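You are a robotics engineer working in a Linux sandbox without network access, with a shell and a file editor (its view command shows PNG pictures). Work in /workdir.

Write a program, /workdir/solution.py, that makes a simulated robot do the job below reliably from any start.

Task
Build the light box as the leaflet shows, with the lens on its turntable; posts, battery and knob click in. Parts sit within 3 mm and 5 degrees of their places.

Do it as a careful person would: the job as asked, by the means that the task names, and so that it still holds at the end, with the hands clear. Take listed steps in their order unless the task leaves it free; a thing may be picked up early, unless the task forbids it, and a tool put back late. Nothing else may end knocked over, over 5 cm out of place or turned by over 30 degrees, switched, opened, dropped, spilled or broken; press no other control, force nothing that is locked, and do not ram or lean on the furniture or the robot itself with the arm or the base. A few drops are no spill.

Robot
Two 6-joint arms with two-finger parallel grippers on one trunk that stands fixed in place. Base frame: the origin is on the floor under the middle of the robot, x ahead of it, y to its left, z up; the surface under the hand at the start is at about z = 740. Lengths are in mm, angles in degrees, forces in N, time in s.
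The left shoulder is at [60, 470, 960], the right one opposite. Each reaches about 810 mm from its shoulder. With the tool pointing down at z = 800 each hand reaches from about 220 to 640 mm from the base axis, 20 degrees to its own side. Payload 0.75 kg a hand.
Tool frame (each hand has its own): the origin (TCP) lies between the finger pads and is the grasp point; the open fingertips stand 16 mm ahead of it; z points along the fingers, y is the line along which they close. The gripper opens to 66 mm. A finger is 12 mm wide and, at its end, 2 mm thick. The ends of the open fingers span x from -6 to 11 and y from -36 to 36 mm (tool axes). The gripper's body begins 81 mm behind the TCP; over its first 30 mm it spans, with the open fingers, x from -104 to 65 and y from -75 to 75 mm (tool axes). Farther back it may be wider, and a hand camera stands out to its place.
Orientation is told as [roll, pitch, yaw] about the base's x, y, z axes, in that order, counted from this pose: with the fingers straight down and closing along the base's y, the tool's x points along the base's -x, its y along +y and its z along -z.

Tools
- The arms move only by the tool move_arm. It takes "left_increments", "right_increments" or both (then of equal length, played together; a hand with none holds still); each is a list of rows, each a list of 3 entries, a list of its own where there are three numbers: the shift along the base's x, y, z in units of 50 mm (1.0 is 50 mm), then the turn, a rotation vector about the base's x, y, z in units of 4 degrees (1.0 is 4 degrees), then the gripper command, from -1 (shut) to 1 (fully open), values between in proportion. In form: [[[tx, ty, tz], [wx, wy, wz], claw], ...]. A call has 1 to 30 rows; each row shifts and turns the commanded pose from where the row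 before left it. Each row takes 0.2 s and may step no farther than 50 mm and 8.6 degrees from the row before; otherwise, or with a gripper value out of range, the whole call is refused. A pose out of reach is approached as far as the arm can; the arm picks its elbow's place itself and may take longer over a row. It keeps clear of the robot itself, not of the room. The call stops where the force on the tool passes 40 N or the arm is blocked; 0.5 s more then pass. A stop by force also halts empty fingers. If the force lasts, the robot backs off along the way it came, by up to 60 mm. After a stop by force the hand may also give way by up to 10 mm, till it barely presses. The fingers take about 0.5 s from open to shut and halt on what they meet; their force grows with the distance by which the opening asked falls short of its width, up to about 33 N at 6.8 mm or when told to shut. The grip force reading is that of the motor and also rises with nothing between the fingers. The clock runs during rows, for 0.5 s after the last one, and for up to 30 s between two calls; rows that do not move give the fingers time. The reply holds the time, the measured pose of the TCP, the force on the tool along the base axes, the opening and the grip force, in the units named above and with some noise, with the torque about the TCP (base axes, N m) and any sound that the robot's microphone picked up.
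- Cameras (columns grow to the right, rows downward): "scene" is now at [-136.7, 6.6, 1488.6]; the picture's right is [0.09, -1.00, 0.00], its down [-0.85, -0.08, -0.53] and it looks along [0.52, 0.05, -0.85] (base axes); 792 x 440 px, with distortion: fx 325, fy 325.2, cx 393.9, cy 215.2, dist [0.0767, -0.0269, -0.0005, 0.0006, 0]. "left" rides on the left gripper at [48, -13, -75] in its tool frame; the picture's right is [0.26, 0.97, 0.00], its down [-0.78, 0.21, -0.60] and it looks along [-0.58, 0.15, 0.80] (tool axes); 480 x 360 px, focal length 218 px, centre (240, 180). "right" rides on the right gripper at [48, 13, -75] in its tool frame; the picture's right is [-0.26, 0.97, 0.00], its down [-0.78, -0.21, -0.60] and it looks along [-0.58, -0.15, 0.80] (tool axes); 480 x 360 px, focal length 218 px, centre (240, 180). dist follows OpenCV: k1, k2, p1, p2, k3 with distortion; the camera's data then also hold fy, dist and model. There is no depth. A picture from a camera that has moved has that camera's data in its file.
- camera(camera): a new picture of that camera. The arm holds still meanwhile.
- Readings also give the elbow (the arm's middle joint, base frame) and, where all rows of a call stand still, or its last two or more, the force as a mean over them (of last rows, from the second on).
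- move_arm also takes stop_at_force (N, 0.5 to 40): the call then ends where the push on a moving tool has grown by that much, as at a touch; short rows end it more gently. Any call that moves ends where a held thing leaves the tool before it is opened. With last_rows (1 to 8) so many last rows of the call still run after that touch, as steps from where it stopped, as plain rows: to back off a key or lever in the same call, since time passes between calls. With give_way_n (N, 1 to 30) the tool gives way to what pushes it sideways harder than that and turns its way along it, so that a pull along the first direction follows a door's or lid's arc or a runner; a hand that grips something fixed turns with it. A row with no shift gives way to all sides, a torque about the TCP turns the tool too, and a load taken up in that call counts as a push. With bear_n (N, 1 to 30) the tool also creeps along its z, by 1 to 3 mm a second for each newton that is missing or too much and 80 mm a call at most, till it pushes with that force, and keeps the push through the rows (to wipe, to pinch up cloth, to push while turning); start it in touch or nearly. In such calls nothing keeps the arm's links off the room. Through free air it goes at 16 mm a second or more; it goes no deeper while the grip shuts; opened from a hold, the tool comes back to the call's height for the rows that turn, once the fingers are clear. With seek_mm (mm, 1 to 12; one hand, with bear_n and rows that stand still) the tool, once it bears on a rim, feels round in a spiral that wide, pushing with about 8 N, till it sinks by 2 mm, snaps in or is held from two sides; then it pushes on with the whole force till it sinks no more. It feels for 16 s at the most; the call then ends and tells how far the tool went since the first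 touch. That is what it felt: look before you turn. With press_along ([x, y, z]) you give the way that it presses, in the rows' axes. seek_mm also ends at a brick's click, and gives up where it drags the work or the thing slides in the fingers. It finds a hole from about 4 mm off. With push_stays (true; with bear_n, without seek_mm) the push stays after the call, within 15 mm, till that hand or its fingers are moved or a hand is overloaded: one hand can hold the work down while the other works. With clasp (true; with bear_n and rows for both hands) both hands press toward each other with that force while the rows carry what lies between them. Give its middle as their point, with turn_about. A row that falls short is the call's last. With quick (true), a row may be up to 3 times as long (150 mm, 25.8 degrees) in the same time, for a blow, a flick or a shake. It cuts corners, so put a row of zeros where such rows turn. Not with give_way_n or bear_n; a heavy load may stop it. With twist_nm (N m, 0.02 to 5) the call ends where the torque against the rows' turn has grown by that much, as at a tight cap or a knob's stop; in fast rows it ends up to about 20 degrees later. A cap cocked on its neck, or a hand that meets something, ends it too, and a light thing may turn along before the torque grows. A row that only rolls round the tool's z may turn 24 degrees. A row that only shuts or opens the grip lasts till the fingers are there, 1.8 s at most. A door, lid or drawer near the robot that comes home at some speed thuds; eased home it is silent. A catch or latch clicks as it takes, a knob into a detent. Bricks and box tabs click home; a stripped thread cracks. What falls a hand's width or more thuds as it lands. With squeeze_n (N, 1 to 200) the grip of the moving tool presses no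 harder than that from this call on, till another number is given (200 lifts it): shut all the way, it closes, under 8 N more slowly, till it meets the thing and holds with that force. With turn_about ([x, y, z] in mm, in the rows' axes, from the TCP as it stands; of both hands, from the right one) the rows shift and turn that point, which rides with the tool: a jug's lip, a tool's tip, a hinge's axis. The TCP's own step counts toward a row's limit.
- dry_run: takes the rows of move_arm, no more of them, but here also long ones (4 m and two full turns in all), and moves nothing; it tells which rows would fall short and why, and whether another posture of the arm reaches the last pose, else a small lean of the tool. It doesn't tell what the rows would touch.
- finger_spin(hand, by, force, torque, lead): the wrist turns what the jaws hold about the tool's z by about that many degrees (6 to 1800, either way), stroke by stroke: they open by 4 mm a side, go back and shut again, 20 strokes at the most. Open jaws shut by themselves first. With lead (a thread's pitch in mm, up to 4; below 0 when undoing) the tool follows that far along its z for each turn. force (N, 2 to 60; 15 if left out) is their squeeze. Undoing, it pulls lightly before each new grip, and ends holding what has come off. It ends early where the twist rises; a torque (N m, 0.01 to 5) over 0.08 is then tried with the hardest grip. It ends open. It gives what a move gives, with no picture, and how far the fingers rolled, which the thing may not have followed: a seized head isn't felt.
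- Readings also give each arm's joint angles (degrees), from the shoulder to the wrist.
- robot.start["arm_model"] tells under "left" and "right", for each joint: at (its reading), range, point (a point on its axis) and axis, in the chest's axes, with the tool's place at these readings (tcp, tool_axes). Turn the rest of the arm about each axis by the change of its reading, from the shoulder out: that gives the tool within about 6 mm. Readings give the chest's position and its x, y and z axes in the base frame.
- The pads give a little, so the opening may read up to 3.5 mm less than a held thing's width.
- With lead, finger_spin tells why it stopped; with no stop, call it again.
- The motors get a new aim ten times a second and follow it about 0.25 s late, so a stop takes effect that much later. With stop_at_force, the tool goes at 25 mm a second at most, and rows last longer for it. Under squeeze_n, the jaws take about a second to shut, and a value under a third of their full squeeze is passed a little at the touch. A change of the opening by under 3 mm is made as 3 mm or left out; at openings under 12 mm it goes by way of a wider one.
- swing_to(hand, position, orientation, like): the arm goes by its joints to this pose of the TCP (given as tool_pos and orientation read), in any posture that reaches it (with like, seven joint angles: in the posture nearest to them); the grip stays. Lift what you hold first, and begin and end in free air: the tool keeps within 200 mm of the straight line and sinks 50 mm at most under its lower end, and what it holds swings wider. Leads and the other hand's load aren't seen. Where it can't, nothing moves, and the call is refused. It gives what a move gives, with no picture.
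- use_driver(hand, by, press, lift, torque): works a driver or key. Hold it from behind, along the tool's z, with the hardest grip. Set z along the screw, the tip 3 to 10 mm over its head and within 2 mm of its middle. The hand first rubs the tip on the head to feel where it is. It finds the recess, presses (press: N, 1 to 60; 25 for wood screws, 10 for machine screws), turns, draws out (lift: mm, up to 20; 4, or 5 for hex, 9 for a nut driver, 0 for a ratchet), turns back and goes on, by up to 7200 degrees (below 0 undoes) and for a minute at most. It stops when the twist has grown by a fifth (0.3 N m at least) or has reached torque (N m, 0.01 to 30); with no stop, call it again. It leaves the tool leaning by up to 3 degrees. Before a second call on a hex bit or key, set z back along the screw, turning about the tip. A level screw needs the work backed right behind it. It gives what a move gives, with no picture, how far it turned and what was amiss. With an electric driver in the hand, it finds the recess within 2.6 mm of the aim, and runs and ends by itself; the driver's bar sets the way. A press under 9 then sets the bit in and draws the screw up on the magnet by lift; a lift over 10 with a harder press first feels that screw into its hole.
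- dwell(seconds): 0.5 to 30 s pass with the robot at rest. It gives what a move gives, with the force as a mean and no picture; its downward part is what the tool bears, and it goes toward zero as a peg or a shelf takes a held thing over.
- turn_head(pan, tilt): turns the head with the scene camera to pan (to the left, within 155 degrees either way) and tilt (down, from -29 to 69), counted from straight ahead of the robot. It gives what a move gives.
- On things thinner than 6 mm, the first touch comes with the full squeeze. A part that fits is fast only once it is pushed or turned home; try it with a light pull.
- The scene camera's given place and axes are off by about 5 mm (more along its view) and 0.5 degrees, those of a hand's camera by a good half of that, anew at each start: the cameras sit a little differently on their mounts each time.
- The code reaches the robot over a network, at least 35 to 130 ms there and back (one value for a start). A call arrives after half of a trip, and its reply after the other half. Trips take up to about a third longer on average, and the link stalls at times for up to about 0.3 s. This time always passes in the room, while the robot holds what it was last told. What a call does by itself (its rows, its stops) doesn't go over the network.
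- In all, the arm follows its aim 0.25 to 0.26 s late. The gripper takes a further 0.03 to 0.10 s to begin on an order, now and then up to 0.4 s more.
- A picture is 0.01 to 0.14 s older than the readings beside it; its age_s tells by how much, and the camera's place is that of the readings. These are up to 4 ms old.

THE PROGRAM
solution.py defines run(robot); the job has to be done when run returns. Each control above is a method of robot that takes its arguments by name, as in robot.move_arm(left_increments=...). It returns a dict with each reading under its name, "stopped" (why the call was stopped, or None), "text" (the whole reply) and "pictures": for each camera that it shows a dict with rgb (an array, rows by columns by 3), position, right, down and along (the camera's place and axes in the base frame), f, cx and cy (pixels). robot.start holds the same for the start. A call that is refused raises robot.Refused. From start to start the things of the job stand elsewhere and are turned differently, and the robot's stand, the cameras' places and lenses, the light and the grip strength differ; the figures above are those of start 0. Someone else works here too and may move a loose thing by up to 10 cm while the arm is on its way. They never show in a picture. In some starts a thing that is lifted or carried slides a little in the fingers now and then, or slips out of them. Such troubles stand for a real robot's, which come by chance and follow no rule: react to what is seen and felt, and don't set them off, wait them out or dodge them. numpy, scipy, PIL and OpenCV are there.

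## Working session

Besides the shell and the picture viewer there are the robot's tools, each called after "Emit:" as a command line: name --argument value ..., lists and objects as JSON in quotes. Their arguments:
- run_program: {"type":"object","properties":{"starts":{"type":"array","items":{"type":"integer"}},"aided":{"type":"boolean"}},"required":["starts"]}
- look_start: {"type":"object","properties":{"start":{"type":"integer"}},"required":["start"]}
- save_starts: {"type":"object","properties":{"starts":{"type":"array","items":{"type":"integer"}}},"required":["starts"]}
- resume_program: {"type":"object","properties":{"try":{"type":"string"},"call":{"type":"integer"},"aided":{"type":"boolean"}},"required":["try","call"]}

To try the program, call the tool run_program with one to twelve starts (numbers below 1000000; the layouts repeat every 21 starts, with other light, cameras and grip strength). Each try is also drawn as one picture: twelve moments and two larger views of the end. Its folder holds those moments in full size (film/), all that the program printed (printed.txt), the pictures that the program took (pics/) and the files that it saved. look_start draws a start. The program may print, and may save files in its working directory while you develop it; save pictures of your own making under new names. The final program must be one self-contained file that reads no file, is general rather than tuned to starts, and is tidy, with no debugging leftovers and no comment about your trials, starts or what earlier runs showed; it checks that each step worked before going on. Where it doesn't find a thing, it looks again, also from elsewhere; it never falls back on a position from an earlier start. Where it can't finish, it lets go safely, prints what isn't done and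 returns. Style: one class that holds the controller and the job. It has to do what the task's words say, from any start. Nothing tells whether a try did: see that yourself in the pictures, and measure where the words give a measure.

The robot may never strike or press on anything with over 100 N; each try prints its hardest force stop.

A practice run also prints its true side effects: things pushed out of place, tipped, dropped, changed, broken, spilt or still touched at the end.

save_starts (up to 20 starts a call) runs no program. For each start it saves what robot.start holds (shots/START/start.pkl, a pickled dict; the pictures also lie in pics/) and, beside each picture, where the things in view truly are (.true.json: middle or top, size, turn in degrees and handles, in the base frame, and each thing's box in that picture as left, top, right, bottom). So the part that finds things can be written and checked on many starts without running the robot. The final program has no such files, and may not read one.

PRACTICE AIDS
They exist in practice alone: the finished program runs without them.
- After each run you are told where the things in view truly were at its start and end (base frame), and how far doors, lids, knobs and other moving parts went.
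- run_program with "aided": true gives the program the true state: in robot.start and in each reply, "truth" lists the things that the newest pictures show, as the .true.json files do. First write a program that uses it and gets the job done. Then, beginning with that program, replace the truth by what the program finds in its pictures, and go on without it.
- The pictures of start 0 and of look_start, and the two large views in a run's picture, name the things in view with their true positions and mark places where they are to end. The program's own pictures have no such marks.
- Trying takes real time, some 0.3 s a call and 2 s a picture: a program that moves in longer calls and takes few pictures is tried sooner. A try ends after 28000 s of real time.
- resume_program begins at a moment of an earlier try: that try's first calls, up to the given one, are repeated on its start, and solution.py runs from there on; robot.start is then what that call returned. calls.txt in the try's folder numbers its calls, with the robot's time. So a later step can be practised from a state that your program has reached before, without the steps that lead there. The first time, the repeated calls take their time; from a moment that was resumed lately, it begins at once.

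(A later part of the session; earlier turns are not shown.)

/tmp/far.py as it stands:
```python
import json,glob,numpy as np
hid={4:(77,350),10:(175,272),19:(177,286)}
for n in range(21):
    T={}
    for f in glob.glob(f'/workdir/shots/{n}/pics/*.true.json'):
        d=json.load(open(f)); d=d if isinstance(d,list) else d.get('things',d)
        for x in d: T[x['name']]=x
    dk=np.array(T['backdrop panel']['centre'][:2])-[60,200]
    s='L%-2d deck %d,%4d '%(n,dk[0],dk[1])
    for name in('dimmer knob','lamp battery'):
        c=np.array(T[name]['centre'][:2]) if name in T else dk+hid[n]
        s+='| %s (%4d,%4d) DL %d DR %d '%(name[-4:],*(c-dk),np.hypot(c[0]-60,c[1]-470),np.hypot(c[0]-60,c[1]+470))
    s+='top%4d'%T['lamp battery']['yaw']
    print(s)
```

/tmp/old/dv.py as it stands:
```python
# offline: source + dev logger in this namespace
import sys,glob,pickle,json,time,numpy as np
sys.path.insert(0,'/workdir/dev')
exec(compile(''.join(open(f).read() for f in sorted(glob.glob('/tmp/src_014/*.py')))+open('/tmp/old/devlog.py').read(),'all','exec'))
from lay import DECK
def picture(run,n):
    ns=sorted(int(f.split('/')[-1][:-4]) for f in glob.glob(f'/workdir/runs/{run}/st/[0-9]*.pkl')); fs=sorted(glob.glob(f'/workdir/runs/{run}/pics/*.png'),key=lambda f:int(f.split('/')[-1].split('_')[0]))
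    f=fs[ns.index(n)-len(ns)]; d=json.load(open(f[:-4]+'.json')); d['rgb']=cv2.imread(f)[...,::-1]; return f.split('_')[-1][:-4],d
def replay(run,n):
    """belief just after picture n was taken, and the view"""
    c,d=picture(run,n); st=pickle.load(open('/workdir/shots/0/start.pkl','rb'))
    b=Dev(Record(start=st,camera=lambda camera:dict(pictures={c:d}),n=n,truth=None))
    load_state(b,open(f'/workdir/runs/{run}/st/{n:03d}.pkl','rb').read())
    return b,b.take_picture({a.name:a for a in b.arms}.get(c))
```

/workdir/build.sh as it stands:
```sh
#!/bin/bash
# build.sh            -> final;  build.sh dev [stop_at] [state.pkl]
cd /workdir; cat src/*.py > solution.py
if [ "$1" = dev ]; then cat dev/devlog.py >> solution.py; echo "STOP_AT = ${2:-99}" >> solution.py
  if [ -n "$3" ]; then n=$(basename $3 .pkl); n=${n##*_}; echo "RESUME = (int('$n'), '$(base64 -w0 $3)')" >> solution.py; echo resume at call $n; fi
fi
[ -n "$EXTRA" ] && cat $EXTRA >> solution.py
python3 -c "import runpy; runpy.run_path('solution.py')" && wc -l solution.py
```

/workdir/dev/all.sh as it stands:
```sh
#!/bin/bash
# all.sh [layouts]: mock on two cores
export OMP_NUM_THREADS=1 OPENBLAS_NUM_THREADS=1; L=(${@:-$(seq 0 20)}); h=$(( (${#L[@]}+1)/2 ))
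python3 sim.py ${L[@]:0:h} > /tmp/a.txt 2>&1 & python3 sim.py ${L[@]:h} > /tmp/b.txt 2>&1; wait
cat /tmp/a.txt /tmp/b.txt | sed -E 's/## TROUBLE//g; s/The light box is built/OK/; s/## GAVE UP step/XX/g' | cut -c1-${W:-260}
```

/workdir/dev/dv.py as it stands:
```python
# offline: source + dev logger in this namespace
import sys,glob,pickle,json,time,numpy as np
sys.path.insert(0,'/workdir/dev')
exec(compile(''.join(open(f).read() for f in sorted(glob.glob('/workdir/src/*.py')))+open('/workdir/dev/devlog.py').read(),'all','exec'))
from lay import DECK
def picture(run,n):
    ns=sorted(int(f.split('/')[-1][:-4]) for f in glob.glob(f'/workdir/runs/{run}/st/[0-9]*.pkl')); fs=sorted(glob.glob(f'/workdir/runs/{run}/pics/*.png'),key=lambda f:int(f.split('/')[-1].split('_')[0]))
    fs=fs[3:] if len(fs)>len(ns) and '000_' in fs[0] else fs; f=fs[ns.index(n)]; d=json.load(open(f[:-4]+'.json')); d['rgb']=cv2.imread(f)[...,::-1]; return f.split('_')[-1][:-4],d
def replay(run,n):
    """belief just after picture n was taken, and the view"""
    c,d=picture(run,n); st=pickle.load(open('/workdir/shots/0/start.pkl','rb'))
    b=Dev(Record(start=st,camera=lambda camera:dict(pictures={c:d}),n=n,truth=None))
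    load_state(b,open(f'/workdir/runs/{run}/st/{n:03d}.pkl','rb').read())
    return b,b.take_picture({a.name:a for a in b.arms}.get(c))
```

```bash
cd /workdir; cat dev/sim.py; cat dev/devlog.py
```

```text
"""kinematic dry run of the whole job: sim.py layouts..."""
from dv import *
import dv, mock
K={'turntable':TURNTABLE,'red ringed lens':LENS,'dimmer knob':KNOB,'lamp battery':BATTERY,'top rail':RAIL,'light bar':BAR}
class Fake:
    class Refused(Exception): pass
    def __init__(s,n):
        s.start=pickle.load(open(f'/workdir/shots/{n}/start.pkl','rb')); s.n=0; s.t=0; s.truth=None; s.reply=dict(s.start); s.b=None
    def turn_head(s,**k): pass
    def move_arm(s,**k):
        (name,rows),=k.items(); name=name.split('_')[0]; arm=[a for a in s.b.arms if a.name==name][0]
        assert len(rows)<=30
        for by,turn,claw in rows: assert norm(np.array(by))<=1 and norm(np.array(turn))*4<=8.6,(by,turn)
        s.n+=1; s.t+=.2*len(rows)+.6; s.pending=arm,claw
        return dict(s.reply,stopped=None)
class Sim(Dev):
    def take_readings(s,reply):
        if not hasattr(s.robot,'pending'): return super().take_readings(reply)
    def send(s,arm,orders):
        if sys._getframe(1).f_code.co_name=='bear_down': s.clicked=True
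        LightBoxBuilder.send(s,arm,orders); arm.read=arm.aim.copy(); arm.gap=max((arm.claw+1)*33,arm.width-.6 if arm.claw==-1 and sys._getframe(3).f_code.co_name!='bring_tips' else 0)
    def find_deck(s): s.board.T=s.deck.T=shift(*DECK[s.n%21],768)
    def take_picture(s,arm=None): s.robot.t+=.1; s.robot.pics+=1; return Record(arm=arm)
    def mask_fingers(s,view):
        if hasattr(view,'free'): super().mask_fingers(view)
    def fit(s,view,body,*a): s.cov[body.at]*=.2; s.cov[:,body.at]*=.2; return .9
    def uncertainty(s,part): return .4
    def turn_battery(s,v,p): pass
    def push(s,arm,part,plan):
        a=s.footing(part)[0]; super().push(arm,part,plan); b=s.footing(part)[0]; st=untwist(inv(a)@b)
        n=s.random.normal(size=6)*[.06*norm(st[:2]),.06*norm(st[:2]),0,0,0,.25*abs(st[5])+.15*norm(st[:2])]
        T=b@twist(n)@inv(b)@part.T
        if distance(put(s.board.T@shift(z=3)@T,skin(part.solids)),s.room(part,arm.load)).min()>0: part.T=T
    def forget(s,part): super().forget(part); s.hid.append(part)
    def spot(s,view,sort,spots=WORK_AREA,least=0):
        c=[p for p in s.hid if p.kind is sort and norm(spots-put(p.T,[sort.middle])[0,:2]).min()<5]
        if not c: return None
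        s.hid=[p for p in s.hid if p is not c[0]]; return s.new_part(sort,c[0].T,FIXED)
def go(n):
    r=Fake(n); r.pics=0; b=Sim(r); r.b=b; b.n=n; b.hid=[]; lines=[]
    dv.log=lambda *a: lines.append('%4d %5.0f '%(r.n,r.t)+' '*DEPTH[0]+' '.join(map(str,a))); dv.print=dv.log
    for t in mock.truths(n):
        k=K.get(t['name'])
        if k:
            T=shift(t['centre'][0]-DECK[n%21][0],t['centre'][1]-DECK[n%21][1],0)@spin(Z,t['yaw']+(90 if k is RAIL else -90 if k is BATTERY else 0))@k.rests[0]@frame(-k.middle)
            b.hid.append(Record(kind=k,T=settled(k,T,lambda p:top_of(BOARD_SOLIDS,p))[0]))
    if not any(p.kind is KNOB for p in b.hid): b.hid.append(Record(kind=KNOB,T=shift(*{4:(77,350),10:(175,272),19:(177,286)}[n%21],-20)))
    t=time.time(); dv.STOP_AT=int(os.environ.get('STOP',99))
    try: b.build()
    except SystemExit: pass
    except Exception: lines.append('EXC '+traceback.format_exc())
    open(f'/tmp/sim{n}.txt','w').write('\n'.join(lines)+'\n')
    import re
    o=''
    for l in lines:
        w=l.split()
        if '=====' in l: o+=' |'+w[3]
        elif '> pick' in l: o+=' '+w[4][4:].split('.')[0]
        elif '> insert' in l: o+=w[4][0]
        elif '> hand_over' in l: o+='H'
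        elif '> set_down' in l: o+='S'
        elif '> push' in l: o+='*'
        elif '> rake' in l: o+=' R'
        elif ' shove' in l: o+='~'
        elif '##' in l or 'EXC' in l: o+=' '+l[10:].strip()[-120:].replace('\n',' ')
    sys.stdout.write(f'{n} t{r.t:.0f} calls{r.n} pics{r.pics} cpu{time.time()-t:.0f}{o} {lines[-1][10:40]}\n'); sys.stdout.flush()
if __name__=='__main__':
    for a in sys.argv[1:]: go(int(a))


# ======== DEV ========
import sys, pickle, io, time, os, base64, zlib, traceback
KINDS = dict(TURNTABLE=TURNTABLE, LENS=LENS, KNOB=KNOB, BATTERY=BATTERY, POST=POST, BACKDROP=BACKDROP, DIFFUSER=DIFFUSER, RAIL=RAIL, BAR=BAR)
SHARED = dict(KINDS, DE=DECK_EDGES, DS=DECK_SOLIDS, BS=BOARD_SOLIDS)
for _k, _v in KINDS.items(): SHARED[_k + 'e'] = _v.edges; SHARED[_k + 's'] = _v.solids
for _i, (_s, _p) in enumerate(STEPS): SHARED['place%d' % _i] = _p
def dump_state(b):
    ids = {id(v): k for k, v in SHARED.items()}
    f = io.BytesIO(); p = pickle.Pickler(f); p.persistent_id = lambda o: ids.get(id(o))
    p.dump({k: v for k, v in vars(b).items() if k != 'robot'}); return zlib.compress(f.getvalue(), 1)
def load_state(b, data):
    u = pickle.Unpickler(io.BytesIO(zlib.decompress(data))); u.persistent_load = SHARED.get; vars(b).update(u.load())
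def fm(v, n=1): return '[' + ' '.join('%.*f' % (n, x) for x in np.ravel(v)) + ']'
TRUE_NAMES = {'turntable': 'turntable', 'lens': 'red ringed lens', 'knob': 'dimmer knob', 'battery': 'lamp battery', 'post': 'grooved post', 'backdrop': 'backdrop panel', 'diffuser': 'diffuser panel', 'rail': 'top rail', 'light bar': 'light bar'}
class Spy:
    def __init__(s, r, n=0): s.r, s.n, s.start, s.t, s.truth, s.Refused = r, n, r.start, 0, None, r.Refused
    def __getattr__(s, name):
        def call(**k):
            out = getattr(s.r, name)(**k); s.n += 1; s.t = out.get('t', s.t); s.last = out
            if name == 'camera': s.truth = out.get('truth')
            else: s.reply = out
            if out.get('stopped') or out.get('heard'): log('!!', str(out.get('stopped') or '')[:110], out.get('heard') or '')
            if time.time() - T0 > 60 * MINUTES or s.n > 1100: log('GUARD'); raise SystemExit
            return out
        return call
T0 = time.time(); MINUTES = 105; OUT = None; SPY = None; DEPTH = [0]
def log(*a):
    if OUT: print('%4d %5.0f' % (SPY.n, SPY.t), ' ' * DEPTH[0], *a, file=OUT, flush=True)
    else: print(*a)
def overlay(view):
    im = cv2.resize((255 * (np.clip(view.image, 0, 255) / 255)**0.7).astype(np.uint8)[..., ::-1], None, fx=2, fy=2, interpolation=cv2.INTER_CUBIC)
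    im = np.ascontiguousarray(im)
    edge = cv2.morphologyEx(cv2.resize(view.free, None, fx=2, fy=2, interpolation=cv2.INTER_NEAREST), cv2.MORPH_GRADIENT, np.ones((2, 2))) > 0
    im[edge] = (255, 120, 0)
    for pix, col in getattr(view, 'dots', []):
        for p in pix: cv2.circle(im, tuple(np.round((p + .5) * 2 - .5).astype(int).tolist()), 1, col, -1)
    return im[::-1, ::-1] if view.arm else im
class Dev(LightBoxBuilder):
    def take_picture(s, arm=None):
        view = super().take_picture(arm); view.n = s.robot.n; view.dots = []
        if OUT: open('st/%03d.pkl' % view.n, 'wb').write(dump_state(s))
        return view
    def match(s, view, body, T, cov):
        m = super().match(view, body, T, cov); m.T, m.prior = T, cov; MATCHES.append(m); return m
    def fit(s, view, body, *a):
        MATCHES.clear(); met = super().fit(view, body, *a); m = next((m for m in MATCHES if m.met == met), MATCHES[0])
        if m.met:
            e = s.edges_in_view(view, body, m.T @ twist(m.step)); chi = m.step @ np.linalg.solve(m.prior, m.step)
            view.dots.append((project(view, put(m.T @ twist(m.step), e[:, :3])), (0, 255, 0) if met else (0, 0, 255)))
            if OUT: cv2.imwrite('ov/%03d.jpg' % view.n, overlay(view))
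            t = ''
            if s.robot.truth and body.name in TRUE_NAMES:
                c = put(s.world(body), [body.kind.middle])[0]; T = [x for x in s.robot.truth if x['name'] == TRUE_NAMES[body.name]]
                D = [x for x in s.robot.truth if x['name'] == 'light box deck']
                if D: s.bias = put(inv(s.deck.T), [[0, 0, 0]])[0] * 0; s.true_deck = frame(D[0]['centre']) @ spin(Z, D[0]["yaw"] + 90) @ shift(0, 22.5, 4)
                if T and hasattr(s, 'true_deck'):
                    c = put(s.true_deck @ inv(s.deck.T), [c])[0] - [0, 0, 6.75 * (body.kind is TURNTABLE)]
                    x = min(T, key=lambda x: norm(x['centre'] - c)); t = 'err' + fm(c - x['centre']) + ' t%s' % x.get('tilt')
            log('fit', view.camera.name, body.name, 'n%d met%.2f%s%s chi%.0f' % (len(e), m.met, '' if met else ' REJECT', ' BOLD(%.2f)' % MATCHES[0].met if m is not MATCHES[0] else '', chi), fm(m.step), 'sd' + fm(np.sqrt(np.diag(m.cov)), 2), t)
        elif body is not s.deck: log('fit', view.camera.name, body.name, 'UNSEEN')
        return met
    def send(s, arm, orders):
        before = arm.order, arm.read; out = super().send(arm, orders)
        if OUT: pickle.dump((s.robot.n, s.robot.t, arm.side, before, np.array(orders), arm.read, s.robot.reply[arm.name + '_contact_force'], arm.load and arm.load.name, sys._getframe(1).f_code.co_name, sys._getframe(2).f_code.co_name), open('moves.pkl', 'ab'))
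        return out
    def steer(s, arm, T, heading, points, trust=0.):
        out = super().steer(arm, T, heading, points, trust)
        log("steer", arm.name, "err", fm(put(s.world(arm.tool), points) - put(T, points)), 'F', fm(s.robot.reply[arm.name + '_contact_force'], 0), s.where(arm)); return out
    def shove(s, arm, way, force, free=0):
        T = s.world(arm.tool); super().shove(arm, way, force, free)
        log('shove', fm(way), 'gone', fm((s.world(arm.tool) - T)[:3, 3]), 'F', fm(s.robot.reply[arm.name + '_contact_force'], 0), 'deck', fm(untwist(inv(s.board.T) @ s.deck.T)))
    def push(s, arm, part, plan):
        def pose(): f = s.footing(part)[0]; return fm([f[0, 3], f[1, 3], (np.arctan2(f[1, 0], f[0, 0]) / RAD + 90) % 180 - 90], 0)
        a, b = (put(part.T @ T, [[0, 0, 0]])[0, :2] for T in (plan.start, plan.end)); log('> push', arm.name, part.name, 'at', pose(), 'stick', fm(a, 0), fm(b, 0))
        super().push(arm, part, plan); log('  expected', pose())
    def detect(s, view, sort, spots):
        T, m = super().detect(view, sort, spots)
        log('detect', sort.name, '%.2f' % m, '' if T is None else fm(put(T, [sort.middle])) + ' yaw%.0f' % (np.arctan2(T[1, 0], T[0, 0]) / RAD)); return T, m
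    def slide(s, arm, T, trust=1.0):
        e = super().slide(arm, T, trust); r = s.robot.reply
        log('slide', arm.name, fm(T[:3, 3]), 'short', fm(e), 'F', fm(r[arm.name + '_contact_force'], 0), 'gap', arm.gap, s.where(arm)); return e
    def where(s, arm):
        if not arm.load: return ''
        return 'feet' + fm(put(inv(s.deck.T) @ s.world(arm.load), arm.load.kind.feet))
    def way_to(s, arm, goal, margins):
        p = super().way_to(arm, goal, margins); log('way', arm.name, 'PARK' if goal is PARKED else fm(goal, 0), None if p is None else len(p)); return p
    def set_gap(s, arm, gap):
        n = s.robot.n; super().set_gap(arm, gap)
        if s.robot.n > n: log('gap', arm.name, gap, '->', arm.gap)
    def bear_down(s, arm, T, force):
        out = super().bear_down(arm, T, force); r = s.robot.reply
        log('bear', force, s.where(arm), 'F', fm(r[arm.name + '_contact_force'], 0), 'gap', arm.gap)
        return out
    def uncertainty(s, part):
        u = super().uncertainty(part)
        if getattr(s, 'told', None) != u: log('uncertainty %.2f' % u)
        s.told = u; return u
    def turn_battery(s, view, part):
        T = part.T; super().turn_battery(view, part); log('battery turn', fm(untwist(inv(T) @ part.T)[3:], 0), 'top yaw %.0f' % (np.arctan2(part.T[1, 2], part.T[0, 2]) / RAD), [x['yaw'] for x in s.robot.truth or [] if 'batt' in x['name']])
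    def measure(s, part):
        super().measure(part); place = min((p for k, p in STEPS if k is part.kind), key=lambda p: norm((p - part.T)[:3, 3]))
        log('MEASURED', part.name, fm(s.miss(part, place)[0]), 'sure', part.sure, 'clicked', s.clicked)
    def persist(s, action, *a, **k):
        ok = super().persist(action, *a, **k)
        if not ok: log('## GAVE UP', getattr(action, '__name__', ''))
        if not ok and action == s.step and any(a[0] is x for x in (KNOB, BATTERY, LENS, BACKDROP, DIFFUSER, BAR)) and GO_ON:
            s.persist(s.empty_hands, tries=2); s.skipped = getattr(s, 'skipped', []) + [a[1]]; return not any(arm.load for arm in s.arms)
        return ok
    def survey(s):
        if RESUME: return
        super().survey()
        for a in s.arms: log('calib', a.name, fm(a.offset), fm(untwist(a.flange.T)), fm(untwist(inv(camera_mount(a.side)) @ a.camera.T), 2))
        log('deck', fm(untwist(s.deck.T)))
    def step(s, sort, place):
        if any(p is place for p in getattr(s, 'skipped', [])): return
        k = [p is place for _, p in STEPS].index(True)
        if k >= STOP_AT: raise SystemExit
        if k not in ONLY.get(tuple(s.robot.start['left_tool_pos']), [k]): return
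        log('=====', k, sort.name, 'deck', fm(untwist(s.deck.T)))
        if OUT: open('st/step%02d_%03d.pkl' % (k, s.robot.n), 'wb').write(dump_state(s))
        return super().step(sort, place)
def traced(name):
    f = getattr(Dev, name)
    def g(s, *a, **k):
        d = []
        for x in a:
            if isinstance(x, Record):
                d.append(getattr(x, 'name', ''))
                if hasattr(x, 'cost'): d.append('cost%.1f' % x.cost)
                if hasattr(x, 'grip'): d.append('pad' + fm(put(x.grip, [PAD]), 0) + ' way' + fm(x.grip[:3, 2], 2))
            elif name.endswith('board'): d.append(fm(x))
        log('>', name, *d); DEPTH[0] += 1
        try: return f(s, *a, **k)
        except (RuntimeError, InterruptedError) as e:
            if not hasattr(e, 'told'): e.told = 1; log('## TROUBLE', e)
            raise
        finally: DEPTH[0] -= 1
    setattr(Dev, name, g)
for _n in 'change_grip calibrate take_stock search examine pick hand_over set_down rake put_back draw_deck return_deck press_top insert review recover empty_hands'.split():
    if hasattr(Dev, _n): traced(_n)
MATCHES = []; GO_ON = True; RESUME = None; STOP_AT = 99; ONLY = {}
def run(robot):
    global OUT, SPY
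    os.makedirs('st', exist_ok=True); os.makedirs('ov', exist_ok=True)
    OUT = open('out.txt', 'w'); globals()['print'] = lambda *a, file=None, **k: __import__('builtins').print(*a, file=file or OUT, flush=True); SPY = Spy(robot); b = Dev(SPY)
    if RESUME: SPY.n = RESUME[0]; load_state(b, base64.b64decode(RESUME[1]))
    try: b.build()
    except SystemExit: pass
    except Exception: log('EXC', traceback.format_exc())
    log('END'); open('st/end_%03d.pkl' % SPY.n, 'wb').write(dump_state(b))
```

```bash
cd /workdir; ./build.sh dev; cd dev; time (W=260 timeout 560 ./all.sh 0 2 6 9 13 16)
```

```text
2317 solution.py
0 t852 calls399 pics164 cpu45 |0 1r |1 0r |2 2r |3 R 1**l 8S 4r |4 1r |5 1l |6 1l |7 1l |8 4l |9 7Hr |10 1l |11 7r |12 2r |13 3r |14 2r  OK.
2 t1008 calls463 pics190 cpu112 |0 1r |1~~ 0r |2 R 1***l R 0***r R  the knob is out of reach |2 R  the knob is out of reach |2 R  the knob is out of reach |2 R  the knob is out of reach |2 R  the knob is out of reach XX |3 R 1*l 7S 2r |4 1r |5 1l |6 1l |7 1l |
6 t959 calls462 pics187 cpu38 |0 1r |1~~ 0r |2 R 0*r 4r |3 R 0*r 9S 3r |4 1r |5 1r |6 1l |7 1l |8 7Hr |9 7Hr |10 2l |10 2r |11 3r |12 2r |13 2r |14 2r  OK.
9 t1052 calls483 pics193 cpu62 |0 1r |1~~ 0r |2 R 1*l 7S 2r |3 R 1****l 4r |4 1r |5 1l |6 1l |7 1l |8 7l |8 3r |9 7Hr |10 1l |11 7r |12 2r |13 2r |14 2r  OK.
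13 t928 calls434 pics179 cpu52 |0 1r |1~~ 0r |2 R 1**l 5r |3 R 1***l 3r |4 1r |5 1l |6 1l |7 1l |8 7l |9 7Hr |10 1l |11 6r |12 2r |13 3r |14 2r  OK.
16 t984 calls457 pics186 cpu51 |0 1r |1~~~ 0r |2 R 1***l 4r |3 R 3**r 8S 3r |4 1r |5 1l |6 1l |7 1l |8 6l |9 7Hr |10 1l |11 8r |12 2r |13 4r |14 2r~  OK.
real	3m14.982s
user	5m38.860s
sys	0m15.336s
```

```bash
cd /workdir; grep -v "fit \|way \|slide\|steer\|gap " /tmp/sim2.txt | sed -n 1,90p | cut -c1-170; grep -n "def " src/5_planning.py; python3 /tmp/far.py | head -30
```

```text
   2     5 > take_stock
   2     6 > calibrate left
   7    30 > calibrate right
  11    49 calib left [0.0 0.0 0.0 0.0 0.0 0.0] [0.0 0.0 0.0 0.0 0.0 0.0] [0.00 0.00 0.00 0.00 0.00 0.00]
  11    49 calib right [0.0 0.0 0.0 0.0 0.0 0.0] [0.0 0.0 0.0 0.0 0.0 0.0] [0.00 0.00 0.00 0.00 0.00 0.00]
  11    49 deck [490.0 -65.0 768.0 0.0 0.0 0.0]
  11    49 ===== 0 turntable deck [490.0 -65.0 768.0 0.0 0.0 0.0]
  11    49 > examine turntable
  12    52 > pick  cost1.8 pad[0 -0 19] way[0.26 -0.00 -0.97]
  18    63 > insert right
  30    84 MEASURED turntable [0.0 -2.0 0.0] sure True clicked False
  30    84 ===== 1 lens deck [490.0 -65.0 768.0 0.0 0.0 0.0]
  30    84 > draw_deck
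  37   100  shove [-25.0 0.0 0.0] gone [-25.0 0.0 0.0] F [0 -1 -1] deck [-25.0 0.0 0.0 0.0 0.0 0.0]
  38   102  shove [-9.1 -0.0 0.0] gone [-9.1 -0.0 0.0] F [0 -1 -1] deck [-34.1 0.0 0.0 0.0 0.0 0.0]
  41   105 > examine lens
  42   110 > pick  cost0.4 pad[-0 -0 36] way[0.00 0.00 -1.00]
  49   122 > insert right
  59   139 MEASURED lens [0.0 -2.0 0.0] sure True clicked False
  59   139 ===== 2 knob deck [455.9 -65.0 768.0 0.0 0.0 0.0]
  59   139 > examine knob
  61   145 > rake knob
  61   145  > pick  cost1.1 pad[-0 0 132] way[-0.00 -0.79 -0.61]
  68   158  > push left knob at [155 113 -72] stick [170 134] [114 53]
  75   181    expected [104 39 -72]
  75   181  > examine knob
  76   183  > push left knob at [101 46 -70] stick [109 71] [95 25]
  83   201    expected [90 9 -70]
  83   201  > examine knob
  84   205  > push left knob at [87 9 -62] stick [95 35] [91 21]
  91   223    expected [86 4 -62]
  91   223  > examine knob
  92   224  > put_back
  92   224   > insert left
 105   250 > rake knob
 105   250  > pick  cost0.8 pad[0 -0 132] way[0.00 0.79 -0.61]
 112   262  > push right knob at [86 4 -62] stick [87 31] [85 -5]
 119   281    expected [85 -22 -62]
 119   281  > examine knob
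 121   289  > push right knob at [85 -22 -62] stick [86 5] [85 -19]
 127   300    expected [84 -36 -62]
 127   300  > examine knob
 128   304  > push right knob at [84 -36 -62] stick [85 -9] [85 -33]
 134   314    expected [84 -50 -62]
 134   314  > examine knob
 135   319  > put_back
 135   319   > insert right
 148   346 > rake knob
 148   346  ## TROUBLE the knob is out of reach
 148   346 Trouble: the knob is out of reach.
 148   346 > recover
 148   346 ===== 2 knob deck [455.9 -65.0 768.0 0.0 0.0 0.0]
 148   346 > rake knob
 148   346  ## TROUBLE the knob is out of reach
 148   346 Trouble: the knob is out of reach.
 148   346 > recover
 148   346 ===== 2 knob deck [455.9 -65.0 768.0 0.0 0.0 0.0]
 148   346 > rake knob
 148   346  ## TROUBLE the knob is out of reach
 148   346 Trouble: the knob is out of reach.
 148   346 > recover
 148   346 ===== 2 knob deck [455.9 -65.0 768.0 0.0 0.0 0.0]
 148   346 > rake knob
 148   346  ## TROUBLE the knob is out of reach
 148   346 Trouble: the knob is out of reach.
 148   346 > recover
 148   346 ===== 2 knob deck [455.9 -65.0 768.0 0.0 0.0 0.0]
 148   346 > rake knob
 148   346  ## TROUBLE the knob is out of reach
 148   346 Trouble: the knob is out of reach.
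 148   346 ## GAVE UP step
 148   346 > empty_hands
 148   346  > recover
 148   346  > put_back
 148   346 ===== 3 battery deck [455.9 -65.0 768.0 0.0 0.0 0.0]
 148   346 > examine battery
 150   352 > rake battery
 150   352  > pick  cost1.1 pad[-0 0 132] way[-0.00 -0.79 -0.61]
 158   371  > push left battery at [154 17 -18] stick [141 73] [120 30]
 165   394    expected [153 -3 13]
 165   394  > examine battery
 166   401  > put_back
 166   401   > insert left
 178   424 > pick  cost7.1 pad[0 -0 32] way[-0.00 0.71 0.71]
 184   437 > change_grip right
 184   437  > set_down right
 191   451 > pick  cost2.9 pad[-0 -0 32] way[-0.00 0.61 -0.79]
 197   463 > insert right
 208   486 MEASURED battery [0.0 3.5 0.0] sure True clicked True
 208   486 ===== 4 post deck [455.9 -65.0 768.0 0.0 0.0 0.0]
3:    def room(self, *but, more=()):
8:    def solve(self, arm, T):
11:    def tool_at(self, arm, q):
14:    def hand_at(self, arm, T, gap):
17:    def balls(self, arm, q, gap):
26:    def clearance(self, arm, q, gap, room, load=None, others=None):
35:    def route(self, arm, goal, margin):
41:        def excess(q):
45:        def linked(a, b):
77:    def detours(self, arm, ends):
89:    def reach_cost(self, arm, tools, rise, leeway=0):
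94:    def crowding(self, arm, tools, widths, rise, room, leeway=0):
104:    def access(self, arm, sort, T, grips, widths, rise, room, leeway=0):
113:    def final_grips(self, part, place):
120:    def plan_set_down(self, arm, part, grip, width, finals):
151:    def plan_hand_over(self, arm, part, grip, width, finals):
175:        def crowded(k):
188:    def plan_change(self, arm, part, grip, width, finals):
195:    def plan_pick(self, part, finals, direct_only=False):
201:        def pick(k, cost, direct=False):
219:    def plan_fetch(self, parts, finals):
223:    def footing(self, part):
229:    def room_at_rest(self, part):
234:    def remoteness(self, part, foot):
246:        def remoteness(feet):
253:    def plan_harbour(self, part, least):
264:        def surcharge(k):
275:    def strokes(self, part):
291:    def plan_stick(self, arm, starts, ends, costs, room):
297:        def crowded(k):
304:    def plan_push(self, arm, part):
325:    def plan_rake(self, arm, part):
332:    def plan_stroke(self, tools, costs, width, way, room):
342:    def plan_touch(self, point, gap, way, wish):
351:    def viewpoint(self, arm, points, others=None, unlike=(), nearest=130, margin=20):
370:        def unseen(k):
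L0  deck 440, -15 | knob ( 152,-112) DL 799 DR 632 | tery ( 162, 139) DL 643 DR 804 top 178
L1  deck 490, -15 | knob ( 123, 164) DL 639 DR 830 | tery ( 181,-150) DL 881 DR 682 top  55
L2  deck 490, -65 | knob ( 155, 113) DL 721 DR 781 | tery ( 154,  17) DL 780 DR 720 top -18
L3  deck 490,-115 | knob ( 180,-112) DL 926 DR 656 | tery ( 173, -39) DL 867 DR 680 top  -6
L4  deck 490,  35 | knob (  77, 350) DL 514 DR 994 | tery ( 151,   1) DL 725 DR 770 top-170
L5  deck 440,  35 | knob ( 149, -16) DL 695 DR 720 | tery ( 168,-118) DL 778 DR 670 top-110
L6  deck 490,-115 | knob ( 184,  35) DL 824 DR 727 | tery (  64, 150) DL 658 DR 706 top  82
L7  deck 540, -15 | knob ( 164, 166) DL 718 DR 894 | tery ( 154,-144) DL 893 DR 706 top 137
L8  deck 440,-115 | knob ( 193, 224) DL 677 DR 814 | tery ( 145, -40) DL 816 DR 612 top-106
L9  deck 490, -65 | knob ( 179, 256) DL 669 DR 898 | tery (  77, 155) DL 633 DR 755 top 178
L10 deck 540, -65 | knob ( 175, 272) DL 705 DR 941 | tery ( 169,-103) DL 910 DR 715 top-156
L11 deck 490, -65 | knob ( 217,-237) DL 1007 DR 668 | tery ( 155, -64) DL 837 DR 677 top   6
L12 deck 440,-115 | knob ( 190,-134) DL 917 DR 611 | tery ( 180, -30) DL 831 DR 647 top-108
L13 deck 490, -65 | knob (  70, 154) DL 628 DR 749 | tery ( 164, 102) DL 735 DR 780 top -87
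L14 deck 540, -15 | knob (  83, 137) DL 661 DR 816 | tery ( 150, 105) DL 735 DR 842 top 173
L15 deck 490, -65 | knob ( 135, 146) DL 685 DR 789 | tery ( 168,-131) DL 895 DR 657 top 122
L16 deck 540, -15 | knob ( 147, 107) DL 732 DR 842 | tery ( 157,-117) DL 876 DR 721 top  90
L17 deck 440,-165 | knob ( 104, 153) DL 683 DR 666 | tery ( 154,-111) DL 917 DR 568 top  13
L18 deck 440, -15 | knob ( 140,  -6) DL 715 DR 687 | tery ( 166, 140) DL 645 DR 807 top-107
L19 deck 540, -65 | knob ( 177, 286) DL 702 DR 953 | tery ( 163,-147) DL 937 DR 692 top 156
L20 deck 490,-165 | knob ( 211,-228) DL 1075 DR 645 | tery ( 138, 128) DL 761 DR 714 top-154
```

```bash
cd /workdir; sed -n '/def plan_stroke/,$p' src/5_planning.py; grep -n "HANDY_DECK\|LONGEST_DRAW\|LEFT_MOVED\|STIFFNESS\|FRICTION" src/*.py | head -20
```

```text
    def plan_stroke(self, tools, costs, width, way, room):
        """The arm and the one of some tool frames with which to start along a way."""
        plans = []
        for arm in self.arms:
            totals = costs + self.reach_cost(arm, tools, 20) + self.reach_cost(arm, frame(way) @ tools, 20)
            totals += norm(self.solve(arm, tools)[..., 3::2]) / 150
            best, cost = cheapest(totals, lambda k: self.crowding(arm, tools[k], np.full(len(k), width), 20, room))
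            plans += [] if best is None else [Record(cost=cost, arm=arm, tool=tools[best])]
        return best_of(plans)

    def plan_touch(self, point, gap, way, wish):
        """How to bring the fingertips to a point and on along a way, the fingers pointing about as wished."""
        choices = grid(np.arange(-90, 91, 15), np.arange(0, 46, 7.5), [-90, -45, 0, 45, 90])
        tools = frame(point) @ pointing(*choices.T) @ frame(-TIP)
        plan = self.plan_stroke(tools, 10 * norm(tools[:, :3, 2] - wish)**2, gap, way, self.room())
        if plan is None:
            raise RuntimeError("no hand can push there")
        return plan

    def viewpoint(self, arm, points, others=None, unlike=(), nearest=130, margin=20):
        """A posture from which an arm's camera sees points well, if possible from another side than before."""
        middle = points.mean(0)
        ray = camera_mount(arm.side)[:3, :3] @ unit([0, -0.2, 1])
        aimed = frame(axes=Rotation.align_vectors([Z], [ray])[0].as_matrix())
        choices = grid(np.array([1, 1.3, 1.7, 2.3, 3.1]) * nearest, np.arange(-150, 151, 15), [15, 30, 45, 60, 72],
                       [-90, -60, -30, 0, 30, 60, 90, 180])
        looks = pointing(*choices[:, 1:].T)
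        tools = frame(middle) @ looks @ shift(z=-choices[:, 0]) @ aimed @ frame(-arm.camera.T[:3, 3])
        q = self.solve(arm, tools)
        costs = 0.3 * strain(arm, q) + 3 * np.log(choices[:, 0]) + ((choices[:, 2] - 45) / 35)**2
        costs += norm((q - self.posture(arm)) * LEVERS) / 900
        for direction in unlike[-3:]:
            costs += 3 * np.maximum(looks[:, :3, 2] @ direction, 0)**8
        room, others = self.room(), self.blockers(arm) if others is None else others
        view = Record(arm=Record(gap=WIDEST), camera=arm.camera, dist=None, focal=218, centre=(240, 180),
                      free=np.pad(np.ones((330, 450), np.float32), 15))
        self.mask_fingers(view)

        def unseen(k):
            clear = self.clearance(arm, q[k], WIDEST, room, None, others) > margin
            eyes, shares = tools[k[clear]] @ arm.camera.T, np.zeros(len(k))
            shown = sample(view.free, project(view, put(inv(eyes), points))) > 0.99
            shares[clear] = (shown & ~hidden(eyes[:, None, :3, 3], points, room, others)).mean(1)
            return np.where(shares > 0, -4 * np.log(shares + 0.01), np.inf)

        best, cost = cheapest(costs, unseen, 128, 40)
        return None if best is None else Record(arm=arm, q=q[best], cost=cost, along=unit(middle - put(tools[best], [arm.camera.T[:3, 3]])[0]))

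src/1_geometry.py:101:STIFFNESS = np.array([8, 4.5, 6.5, 2, 2.2, 1])  # N m per degree
src/2_kit.py:9:HANDY_DECK = 448.0  # here both arms reach all round the deck with bent elbows
src/2_kit.py:10:LONGEST_DRAW = 70.0  # any farther, and the near posts would stand beyond the board's edge
src/2_kit.py:11:LEFT_MOVED = 44.0  # how far from its first place the deck may stay
src/6_moving.py:38:        return force @ joint_steps(arm.side, q, pad)[:3] / RAD / 1000 / STIFFNESS
src/7_job.py:319:        draw = np.clip(self.board.T[0, 3] - HANDY_DECK, 0, LONGEST_DRAW)
src/7_job.py:320:        draw = draw if draw > 60 else min(draw, LEFT_MOVED - 6)
src/7_job.py:346:            if norm(moved[:2, 3]) < LEFT_MOVED or moved[0, 3] < 20:
```

```bash
cd /workdir; sed -n '/def reach_cost/,/def plan_stroke/p' src/5_planning.py; sed -n '/^def strain/,/^def /p' src/1_geometry.py; grep -n "JOINTS\|SPARE" src/1_geometry.py; sed -n '/^BOARD_SOLIDS/,/^$/p' src/2_kit.py
```

```text
    def reach_cost(self, arm, tools, rise, leeway=0):
        """Strain of gripping or letting go at tool frames, with the way in along the fingers and the way up."""
        q = self.solve(arm, np.stack([tools, tools @ shift(z=-STAND_OFF), shift(z=rise) @ tools]))
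        return np.where(np.abs(q - q[0]).max((0, -1)) < 50, strain(arm, q, leeway).max(0), np.inf)

    def crowding(self, arm, tools, widths, rise, room, leeway=0):
        """Cost of how near the same moves come to other things."""
        stops = [(tools @ shift(z=-back), opening(widths)) for back in (0, 12, 28, STAND_OFF)]
        stops += [(shift(z=up) @ tools, widths) for up in (rise / 2, rise)]
        gaps, alive = np.full(len(tools), 30.0), np.arange(len(tools))
        for T, gap in stops:
            gaps[alive] = np.minimum(gaps[alive], leeway + self.clearance(arm, self.solve(arm, T[alive]), gap[alive], room))
            alive = np.flatnonzero(gaps > 0)
        return np.where(gaps > 0, 5 / (np.abs(gaps) + 1.5), np.inf)

    def access(self, arm, sort, T, grips, widths, rise, room, leeway=0):
        """For each grip on a part at T, the least cost among the part's like turns and the tool frame for it."""
        tools = each(T @ sort.turns, grips).reshape(len(sort.turns), len(grips), 4, 4)
        costs = self.reach_cost(arm, tools, rise, leeway)
        costs += norm(self.solve(arm, tools)[..., 3::2]) / 150
        open_ = np.isfinite(costs)
        costs[open_] += self.crowding(arm, tools[open_], np.broadcast_to(widths, costs.shape)[open_], rise, room, leeway)
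        return costs.min(0), tools[costs.argmin(0), np.arange(len(grips))]

    def final_grips(self, part, place):
        """For each arm, the cost of building the part in with each grip."""
        sort, room = part.kind, self.room(part)
        goal = self.deck.T @ place
        return [sort.costs + self.access(arm, sort, goal, sort.grips, sort.widths, sort.entry + HOVER, room)[0]
                for arm in self.arms]

    def plan_set_down(self, arm, part, grip, width, finals):
        """Where to put a part down so that a hand can take it with a final grip, or else with any."""
        sort, room = part.kind, self.room(part)
        spots = put(inv(self.board.T) @ self.deck.T, grid([-72, -36, 0, 36, 72], [-72, -36, 0, 36, 72], [0]))[:, :2]
        spots = np.vstack([spots, grid([-115, -70], [-220, -270, -320])])
        lying = each(spin(Z, np.arange(0, 360, 15)), np.array([
            shift(z=-put(rest, skin(sort.solids))[:, 2].min()) @ shift(*-put(rest, [sort.middle])[0, :2]) @ rest
            for rest in sort.rests]))
        poses = self.board.T @ each(frame(np.c_[spots, self.ground(spots)]), lying)
        above = distance(put(shift(z=40) @ poses, sort.balls[:, :3]), room)
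        beside = distance(put(shift(z=14) @ poses, sort.balls[:, :3]), room)
        costs = self.reach_cost(arm, poses @ grip, 30)
        open_ = np.flatnonzero(np.isfinite(costs) & ((np.minimum(above, beside) - sort.balls[:, 3]).min(1) > 9))
        costs = costs[open_] + self.crowding(arm, poses[open_] @ grip, np.full(len(open_), width), 30, room, 3)
        keep = np.argsort(costs + self.random.uniform(0, 1, len(costs)))[:min(3600 // len(sort.turns), np.isfinite(costs).sum())]
        poses, costs = poses[open_][keep], costs[keep]
        plans = [Record(cost=cost + 25, pose=pose, taker=None) for cost, pose in zip(costs[:1], poses)]
        from_above = (sort.rests[0] @ sort.grips)[:, 2, 2] < -0.25
        for taker, final in zip(self.arms, np.where(from_above, finals, np.inf)):
            good = np.argsort(final)[:min(24, np.isfinite(final).sum())]
            grips = each(sort.turns[::1 + len(sort.turns) // 13], sort.grips[good])
            if len(grips) and len(poses):
                which = np.resize(good, len(grips))
                tools = each(poses, grips)
                totals = (costs[:, None] + final[which]).ravel() + self.reach_cost(taker, tools, sort.rise)
                widths = np.resize(sort.widths[which], len(tools))
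                best, cost = cheapest(totals, lambda k: self.crowding(taker, tools[k], widths[k], sort.rise, room))
                if best is not None:
                    plans.append(Record(cost=cost, pose=poses[best // len(grips)], taker=None))
        return best_of(plans)

    def plan_hand_over(self, arm, part, grip, width, finals):
        """How to hold a part out so that the other hand can take it with a final grip."""
        sort, taker, room = part.kind, self.other(arm), self.room(part)
        final = finals[taker is self.arms[1]]
        good = np.argsort(final)[:min(60, np.isfinite(final).sum())]
        grips = each(sort.turns[::1 + len(sort.turns) // 13], sort.grips[good])
        which, radii = np.resize(good, len(grips)), arm.hand[:, 3]
        gaps = np.full(len(grips), 30.0)
        for leaving, coming in ((0, 0), (25, 0), (0, 25)):
            giving = self.hand_at(arm, grip @ shift(z=-leaving), opening(width))
            taking = self.hand_at(taker, grips @ shift(z=-coming), opening(sort.widths[which]))
            gaps = np.minimum(gaps, apart(taking, radii, giving, radii))
        grips, which, gaps = grips[gaps > 4], which[gaps > 4], gaps[gaps > 4]
        if not len(grips):
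            return None
        turns = pointing(*grid(np.arange(-120, 121, 20), np.arange(0, 106, 15), [-90, -45, 0, 45, 90, 180]).T)
        poses = turns @ inv(frame(axes=grip[:3, :3])) @ frame(-sort.middle)
        poses = each(frame(grid([330, 410], [-140, -70, 0, 70, 140], [1030, 1080])), poses)
        costs = self.reach_cost(arm, poses @ grip, 0) + 1.5 * (1 - poses[:, 2, 2]) + (poses[:, 2, 3] - 900) / 150
        keep = np.argsort(costs + self.random.uniform(0, 1.5, len(costs)))[:min(400, np.isfinite(costs).sum())]
        poses, tools = poses[keep], each(poses[keep], grips)
        totals = (costs[keep, None] + final[which] + 15 / gaps).ravel() + self.reach_cost(taker, tools, 0)
        load = Record(T=inv(grip), kind=sort)

        def crowded(k):
            giving, taking = self.solve(arm, poses[k // len(grips)] @ grip), self.solve(taker, tools[k] @ shift(z=-20))
            gap = np.minimum(self.clearance(arm, giving, WIDEST, room, load), self.clearance(taker, taking, WIDEST, room))
            (a, a_radii), (b, b_radii) = self.balls(arm, giving, width), self.balls(taker, taking, width)
            return np.where((gap > 25) & (apart(a[:, -12:], a_radii[-12:], b, b_radii) > 20)
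                            & (apart(a, a_radii, b[:, -12:], b_radii[-12:]) > 20), 0, np.inf)

        best, cost = cheapest(totals, crowded)
        if best is None:
            return None
        return Record(cost=cost, pose=poses[best // len(grips)], taker=taker, grip=grips[best % len(grips)],
                      width=sort.widths[which[best % len(grips)]])

    def plan_change(self, arm, part, grip, width, finals):
        """The best way from a grip to a final one."""
        plans = [self.plan_set_down(arm, part, grip, width, finals)] if part.kind.set_down else []
        if not any(plan and plan.cost < 25 for plan in plans):
            plans.append(self.plan_hand_over(arm, part, grip, width, finals))
        return best_of(plans)

    def plan_pick(self, part, finals, direct_only=False):
        """The arm and grip with which to take up a resting part."""
        sort, room, T = part.kind, self.room(part), self.world(part)
        costs, tools = (np.concatenate(column) for column in zip(*[
            self.access(arm, sort, T, sort.grips, sort.widths, sort.rise, room) for arm in self.arms]))

        def pick(k, cost, direct=False):
            return Record(cost=cost, part=part, arm=self.arms[k // len(sort.grips)], grip=inv(T) @ tools[k],
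                          width=sort.widths[k % len(sort.grips)], direct=direct)

        direct = costs + np.concatenate(finals)
        plans = [pick(direct.argmin(), direct.min(), True)] if np.isfinite(direct.min()) else []
        if direct.min() > 9 and not direct_only:
            costs = costs + np.tile(sort.costs, 2)
            for k in np.argsort(costs + self.random.uniform(0, 2, len(costs)))[:min(30, np.isfinite(costs).sum())]:
                plan = pick(k, costs[k] + 3)
                change = self.plan_change(plan.arm, part, plan.grip, plan.width, finals)
                if change:
                    plan.cost += change.cost
                    plans.append(plan)
                if sum(plan.cost < 25 for plan in plans) > 3 or len(plans) > 7:
                    break
        return best_of(plans)

    def plan_fetch(self, parts, finals):
        plan = best_of(self.plan_pick(part, finals, direct_only=True) for part in parts)
        return plan if plan and plan.cost < 9 else best_of([plan] + [self.plan_pick(part, finals) for part in parts[:2]])

    def footing(self, part):
        """The level frame on the board under a lying part, y along its width, and the part's sizes from there."""
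        x, y, _ = put(part.T, [part.kind.middle])[0]
        foot = shift(x, y, BOARD_TOP) @ spin(Z, 90 + np.arctan2(part.T[1, 0], part.T[0, 0]) / RAD)
        return foot, np.abs(put(inv(foot) @ part.T, skin(part.solids[:1]))).max(0)

    def room_at_rest(self, part):
        """What will stand round a part once the hands have put back their loads."""
        loads = [arm.load for arm in self.arms if arm.load]
        return self.room(part, *loads, more=[(self.board.T @ load.origin, load.solids) for load in loads])

    def remoteness(self, part, foot):
        """A function that tells how far, round the things on the board, and turned, footings of a part lie from one."""
        corner, cell = np.array([-100, -420]), 5
        cells = grid(np.arange(70), np.arange(170)).reshape(70, 170, 2) * cell + corner
        taken = distance(put(self.board.T, np.dstack([cells, np.full((70, 170), BOARD_TOP + 10)])), self.room(part)) < 0
        gaps = cell * (cv2.distanceTransform(np.uint8(~taken), cv2.DIST_L2, 5) - 0.5)
        toll = np.interp(gaps - self.footing(part)[1][:2].min(), [-30, 0, 25], [80, 12, 0])
        ways = 10 * np.maximum(norm(cells - foot[:2, 3]), cell) - 9 * cell
        steps = cell * norm(grid(np.arange(-2, 3), np.arange(-2, 3))).reshape(5, 5)
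        for _ in range(80):
            ways = np.minimum(ways, grey_erosion(ways, structure=-steps) + toll)

        def remoteness(feet):
            turn = np.arccos(np.clip(np.abs(feet[..., :3, 0] @ foot[:3, 0]), 0, 1)) / RAD
            way = sample(ways.T.astype(np.float32) - 1e4, (feet[..., :2, 3] - corner) / cell) + 1e4
            return np.hypot(way, turn * (part.solids[0, 6] == 0))

        return remoteness

    def plan_harbour(self, part, least):
        """The nearest footing, at least so far off, on and round which a hand can take a part."""
        (foot, size), rise, room = self.footing(part), part.kind.rise, self.room_at_rest(part)
        choices = grid(np.arange(20, 171, 15), np.arange(-300, 361, 15), np.arange(-90, 90, 15))
        feet = shift(*choices[:, :2].T, BOARD_TOP) @ spin(Z, choices[:, 2])
        feet = feet[distance(put(self.board.T @ feet, contour(size, part.solids[0, 6], 15)), room).min(1) > 12]
        tools = self.board.T @ each(feet, shift(z=0.65 * size[2]) @ pointing(0, [22.5, 37.5, 45, 52.5]) @ frame(-PAD))
        remoteness = self.remoteness(part, foot)(feet)
        remoteness[remoteness < least] = np.inf
        near, plans = frame(grid([-5, 5], [-5, 5], [0])), []

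        def surcharge(k):
            around = each(near, tools[k])
            costs = self.reach_cost(arm, around, rise) + self.crowding(arm, around, np.full(len(around), 2 * size[1]), rise, room)
            return costs.reshape(len(near), -1).max(0)

        for arm in self.arms:
            costs = np.repeat(remoteness, 4) / 25 + np.where(self.reach_cost(arm, tools, rise, -1) < 9, 0, np.inf)
            best, cost = cheapest(costs, surcharge, 64, 80)
            plans += [] if best is None else [Record(cost=cost, foot=feet[best // 4])]
        return best_of(plans)

    def strokes(self, part):
        """Straight strokes of a stick at a lying part: for each step the stick's frame, the part's footing,
        and a penalty for what the part has brushed against so far."""
        (foot, size), is_round = self.footing(part), part.solids[0, 6]
        half, rounding, asides = ((0, 0), size[0] + 6, [0]) if is_round else (size[:2], 11.5, np.arange(-36, 37, 6))
        azimuth, aside = grid(np.arange(0, 360, 7.5), asides).T
        lines = spin(Z, azimuth) @ shift(y=aside)
        ahead = put(lines, grid(np.arange(-90, 1), [0], [0]))[..., :2]
        backs = 91 - (norm(np.maximum(np.abs(ahead) - half, 0)) < rounding + 9).argmax(1)
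        rods = (lines @ shift(-backs))[backs < 91, None] @ shift(np.arange(0, 100, 3))
        feet = foot @ pushed(half, rounding, rods[..., 0, 3] + 1j * rods[..., 1, 3])
        gaps = distance(put(self.board.T @ feet, contour(size, is_round, 6)), self.room_at_rest(part)).min(-1)
        gaps = np.minimum(gaps, (BOARD_SOLIDS[0, 3:5] - np.abs(feet[..., :2, 3] - BOARD_SOLIDS[0, :2])).min(-1) - 14)
        brushes = np.maximum(np.minimum(gaps[:, :1], 5) - np.minimum.accumulate(gaps, 1), 0)
        return self.board.T @ foot @ rods @ shift(z=STICK_HEIGHT), feet, brushes**(3 if is_round else 2) / 3

    def plan_stick(self, arm, starts, ends, costs, room):
        """The one of some strokes that an arm can best make with a post."""
        stick = arm.load or Record(T=inv(POST.grips[STICK_GRIPS][0]), kind=POST)
        poses = np.array([shift(z=STICK_LIFT) @ starts, starts, (starts + ends) / 2, ends, shift(z=STICK_LIFT) @ ends])
        q = self.solve(arm, poses @ inv(stick.T))

        def crowded(k):
            gap = self.clearance(arm, q[:, k], 20, room, stick).min(0)
            return np.where(gap > 1, 5 / np.abs(gap), np.inf)

        best, cost = cheapest(costs + strain(arm, q).max(0), crowded, 96, 60)
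        return None if best is None else Record(cost=cost, which=best)

    def plan_push(self, arm, part):
        """The stroke that brings a lying part nearest to where a hand can take it. A round part is pushed
        with a flat side of the post."""
        (sticks, feet, brushes), foot = self.strokes(part), self.footing(part)[0]
        turns = POST.turns if part.solids[0, 6] else spin(Z, np.arange(0, 360, 22.5))
        for least in (14, 50, 100):
            harbour = self.plan_harbour(part, least)
            if harbour is None:
                break
            remoteness = self.remoteness(part, harbour.foot)
            gains = remoteness(foot) - remoteness(feet) - brushes
            best = (gains - 0.25 * np.arange(gains.shape[1])).argmax(1)
            lines, stops = np.tile(np.arange(len(best)), 2), np.r_[best, (best + 3) // 2]
            starts, ends = each(sticks[lines, 0], turns), each(sticks[lines, stops + 1], turns)
            costs = np.repeat(np.where(gains > 5, -gains / 5, np.inf)[lines, stops], len(turns))
            if plan := self.plan_stick(arm, starts, ends, costs, self.room(part, arm.load)):
                plan.start, plan.end = inv(self.world(part)) @ [starts[plan.which], ends[plan.which]]
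                plan.outcome = inv(part.T) @ feet[lines, stops][plan.which // len(turns)] @ inv(foot) @ part.T
                return plan
        return None

    def plan_rake(self, arm, part):
        """How to get a post into a hand as a stick, if that hand can push a part nearer with it."""
        finals = [np.where(STICK_GRIPS & (other is arm), 0, np.inf) for other in self.arms]
        stroke = self.plan_push(arm, part)
        fetch = stroke and self.plan_fetch(self.loose(POST), finals)
        return fetch and Record(cost=stroke.cost + 2 * fetch.cost, arm=arm, fetch=fetch, finals=finals)

    def plan_stroke(self, tools, costs, width, way, room):
96:LOWEST_JOINTS = np.array([-60, -90, 24, -168, 11, -168])
97:HIGHEST_JOINTS = np.array([150, 68.6, 160, 168, 116, 168])
98:SPARE = np.array([1, 0.3, 1, 1, 1, 1])  # share of a leeway by which each joint may pass these limits
BOARD_SOLIDS = np.array([block(-160, 200, -400, 400, -60, BOARD_TOP), block(-121, -89, 144, 366, -40, -2),
                         block(-3, 13, 181, 339, -40, 5), block(107, 123, 181, 339, -40, 5)])
DECK_SOLIDS = np.array([block(-110, 110, -110, 110, -40, 0), block(-29, 74, -155, -100, -40, 0),
                        drum(3.5, -5, 13), drum(3, -5, 10, *SHAFT[:2])])
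DECK_EDGES = np.vstack(
    [rim(-110, 110, -110, 110, 0, mark=BRIGHTER, step=6)]
    + [rim(x - 6.3, x + 6.3, y - 6.3, y + 6.3, 0, mark=BRIGHTER, hole=True) for x, y in CORNERS]
    + [line((-29, -155, 0), (74, -155, 0), Z, -Y), line((-29, -155, 0), (-29, -112, 0), Z, -X),
       line((74, -155, 0), (74, -112, 0), Z, X)])
LEAFLET = shift(222, 0, TABLE_TOP) @ spin(Y, 27), np.array([block(0, 60, -200, 300, 0, 330)])
SURROUNDINGS = np.array([block(-500, 1500, -1200, 1200, 500, 740), block(-500, 195, -700, 700, 500, 810)]
                        + [drum(r, 700, top, 60, y) for r, top in ((130, 830), (60, 980)) for y in (-470, 470)])
```

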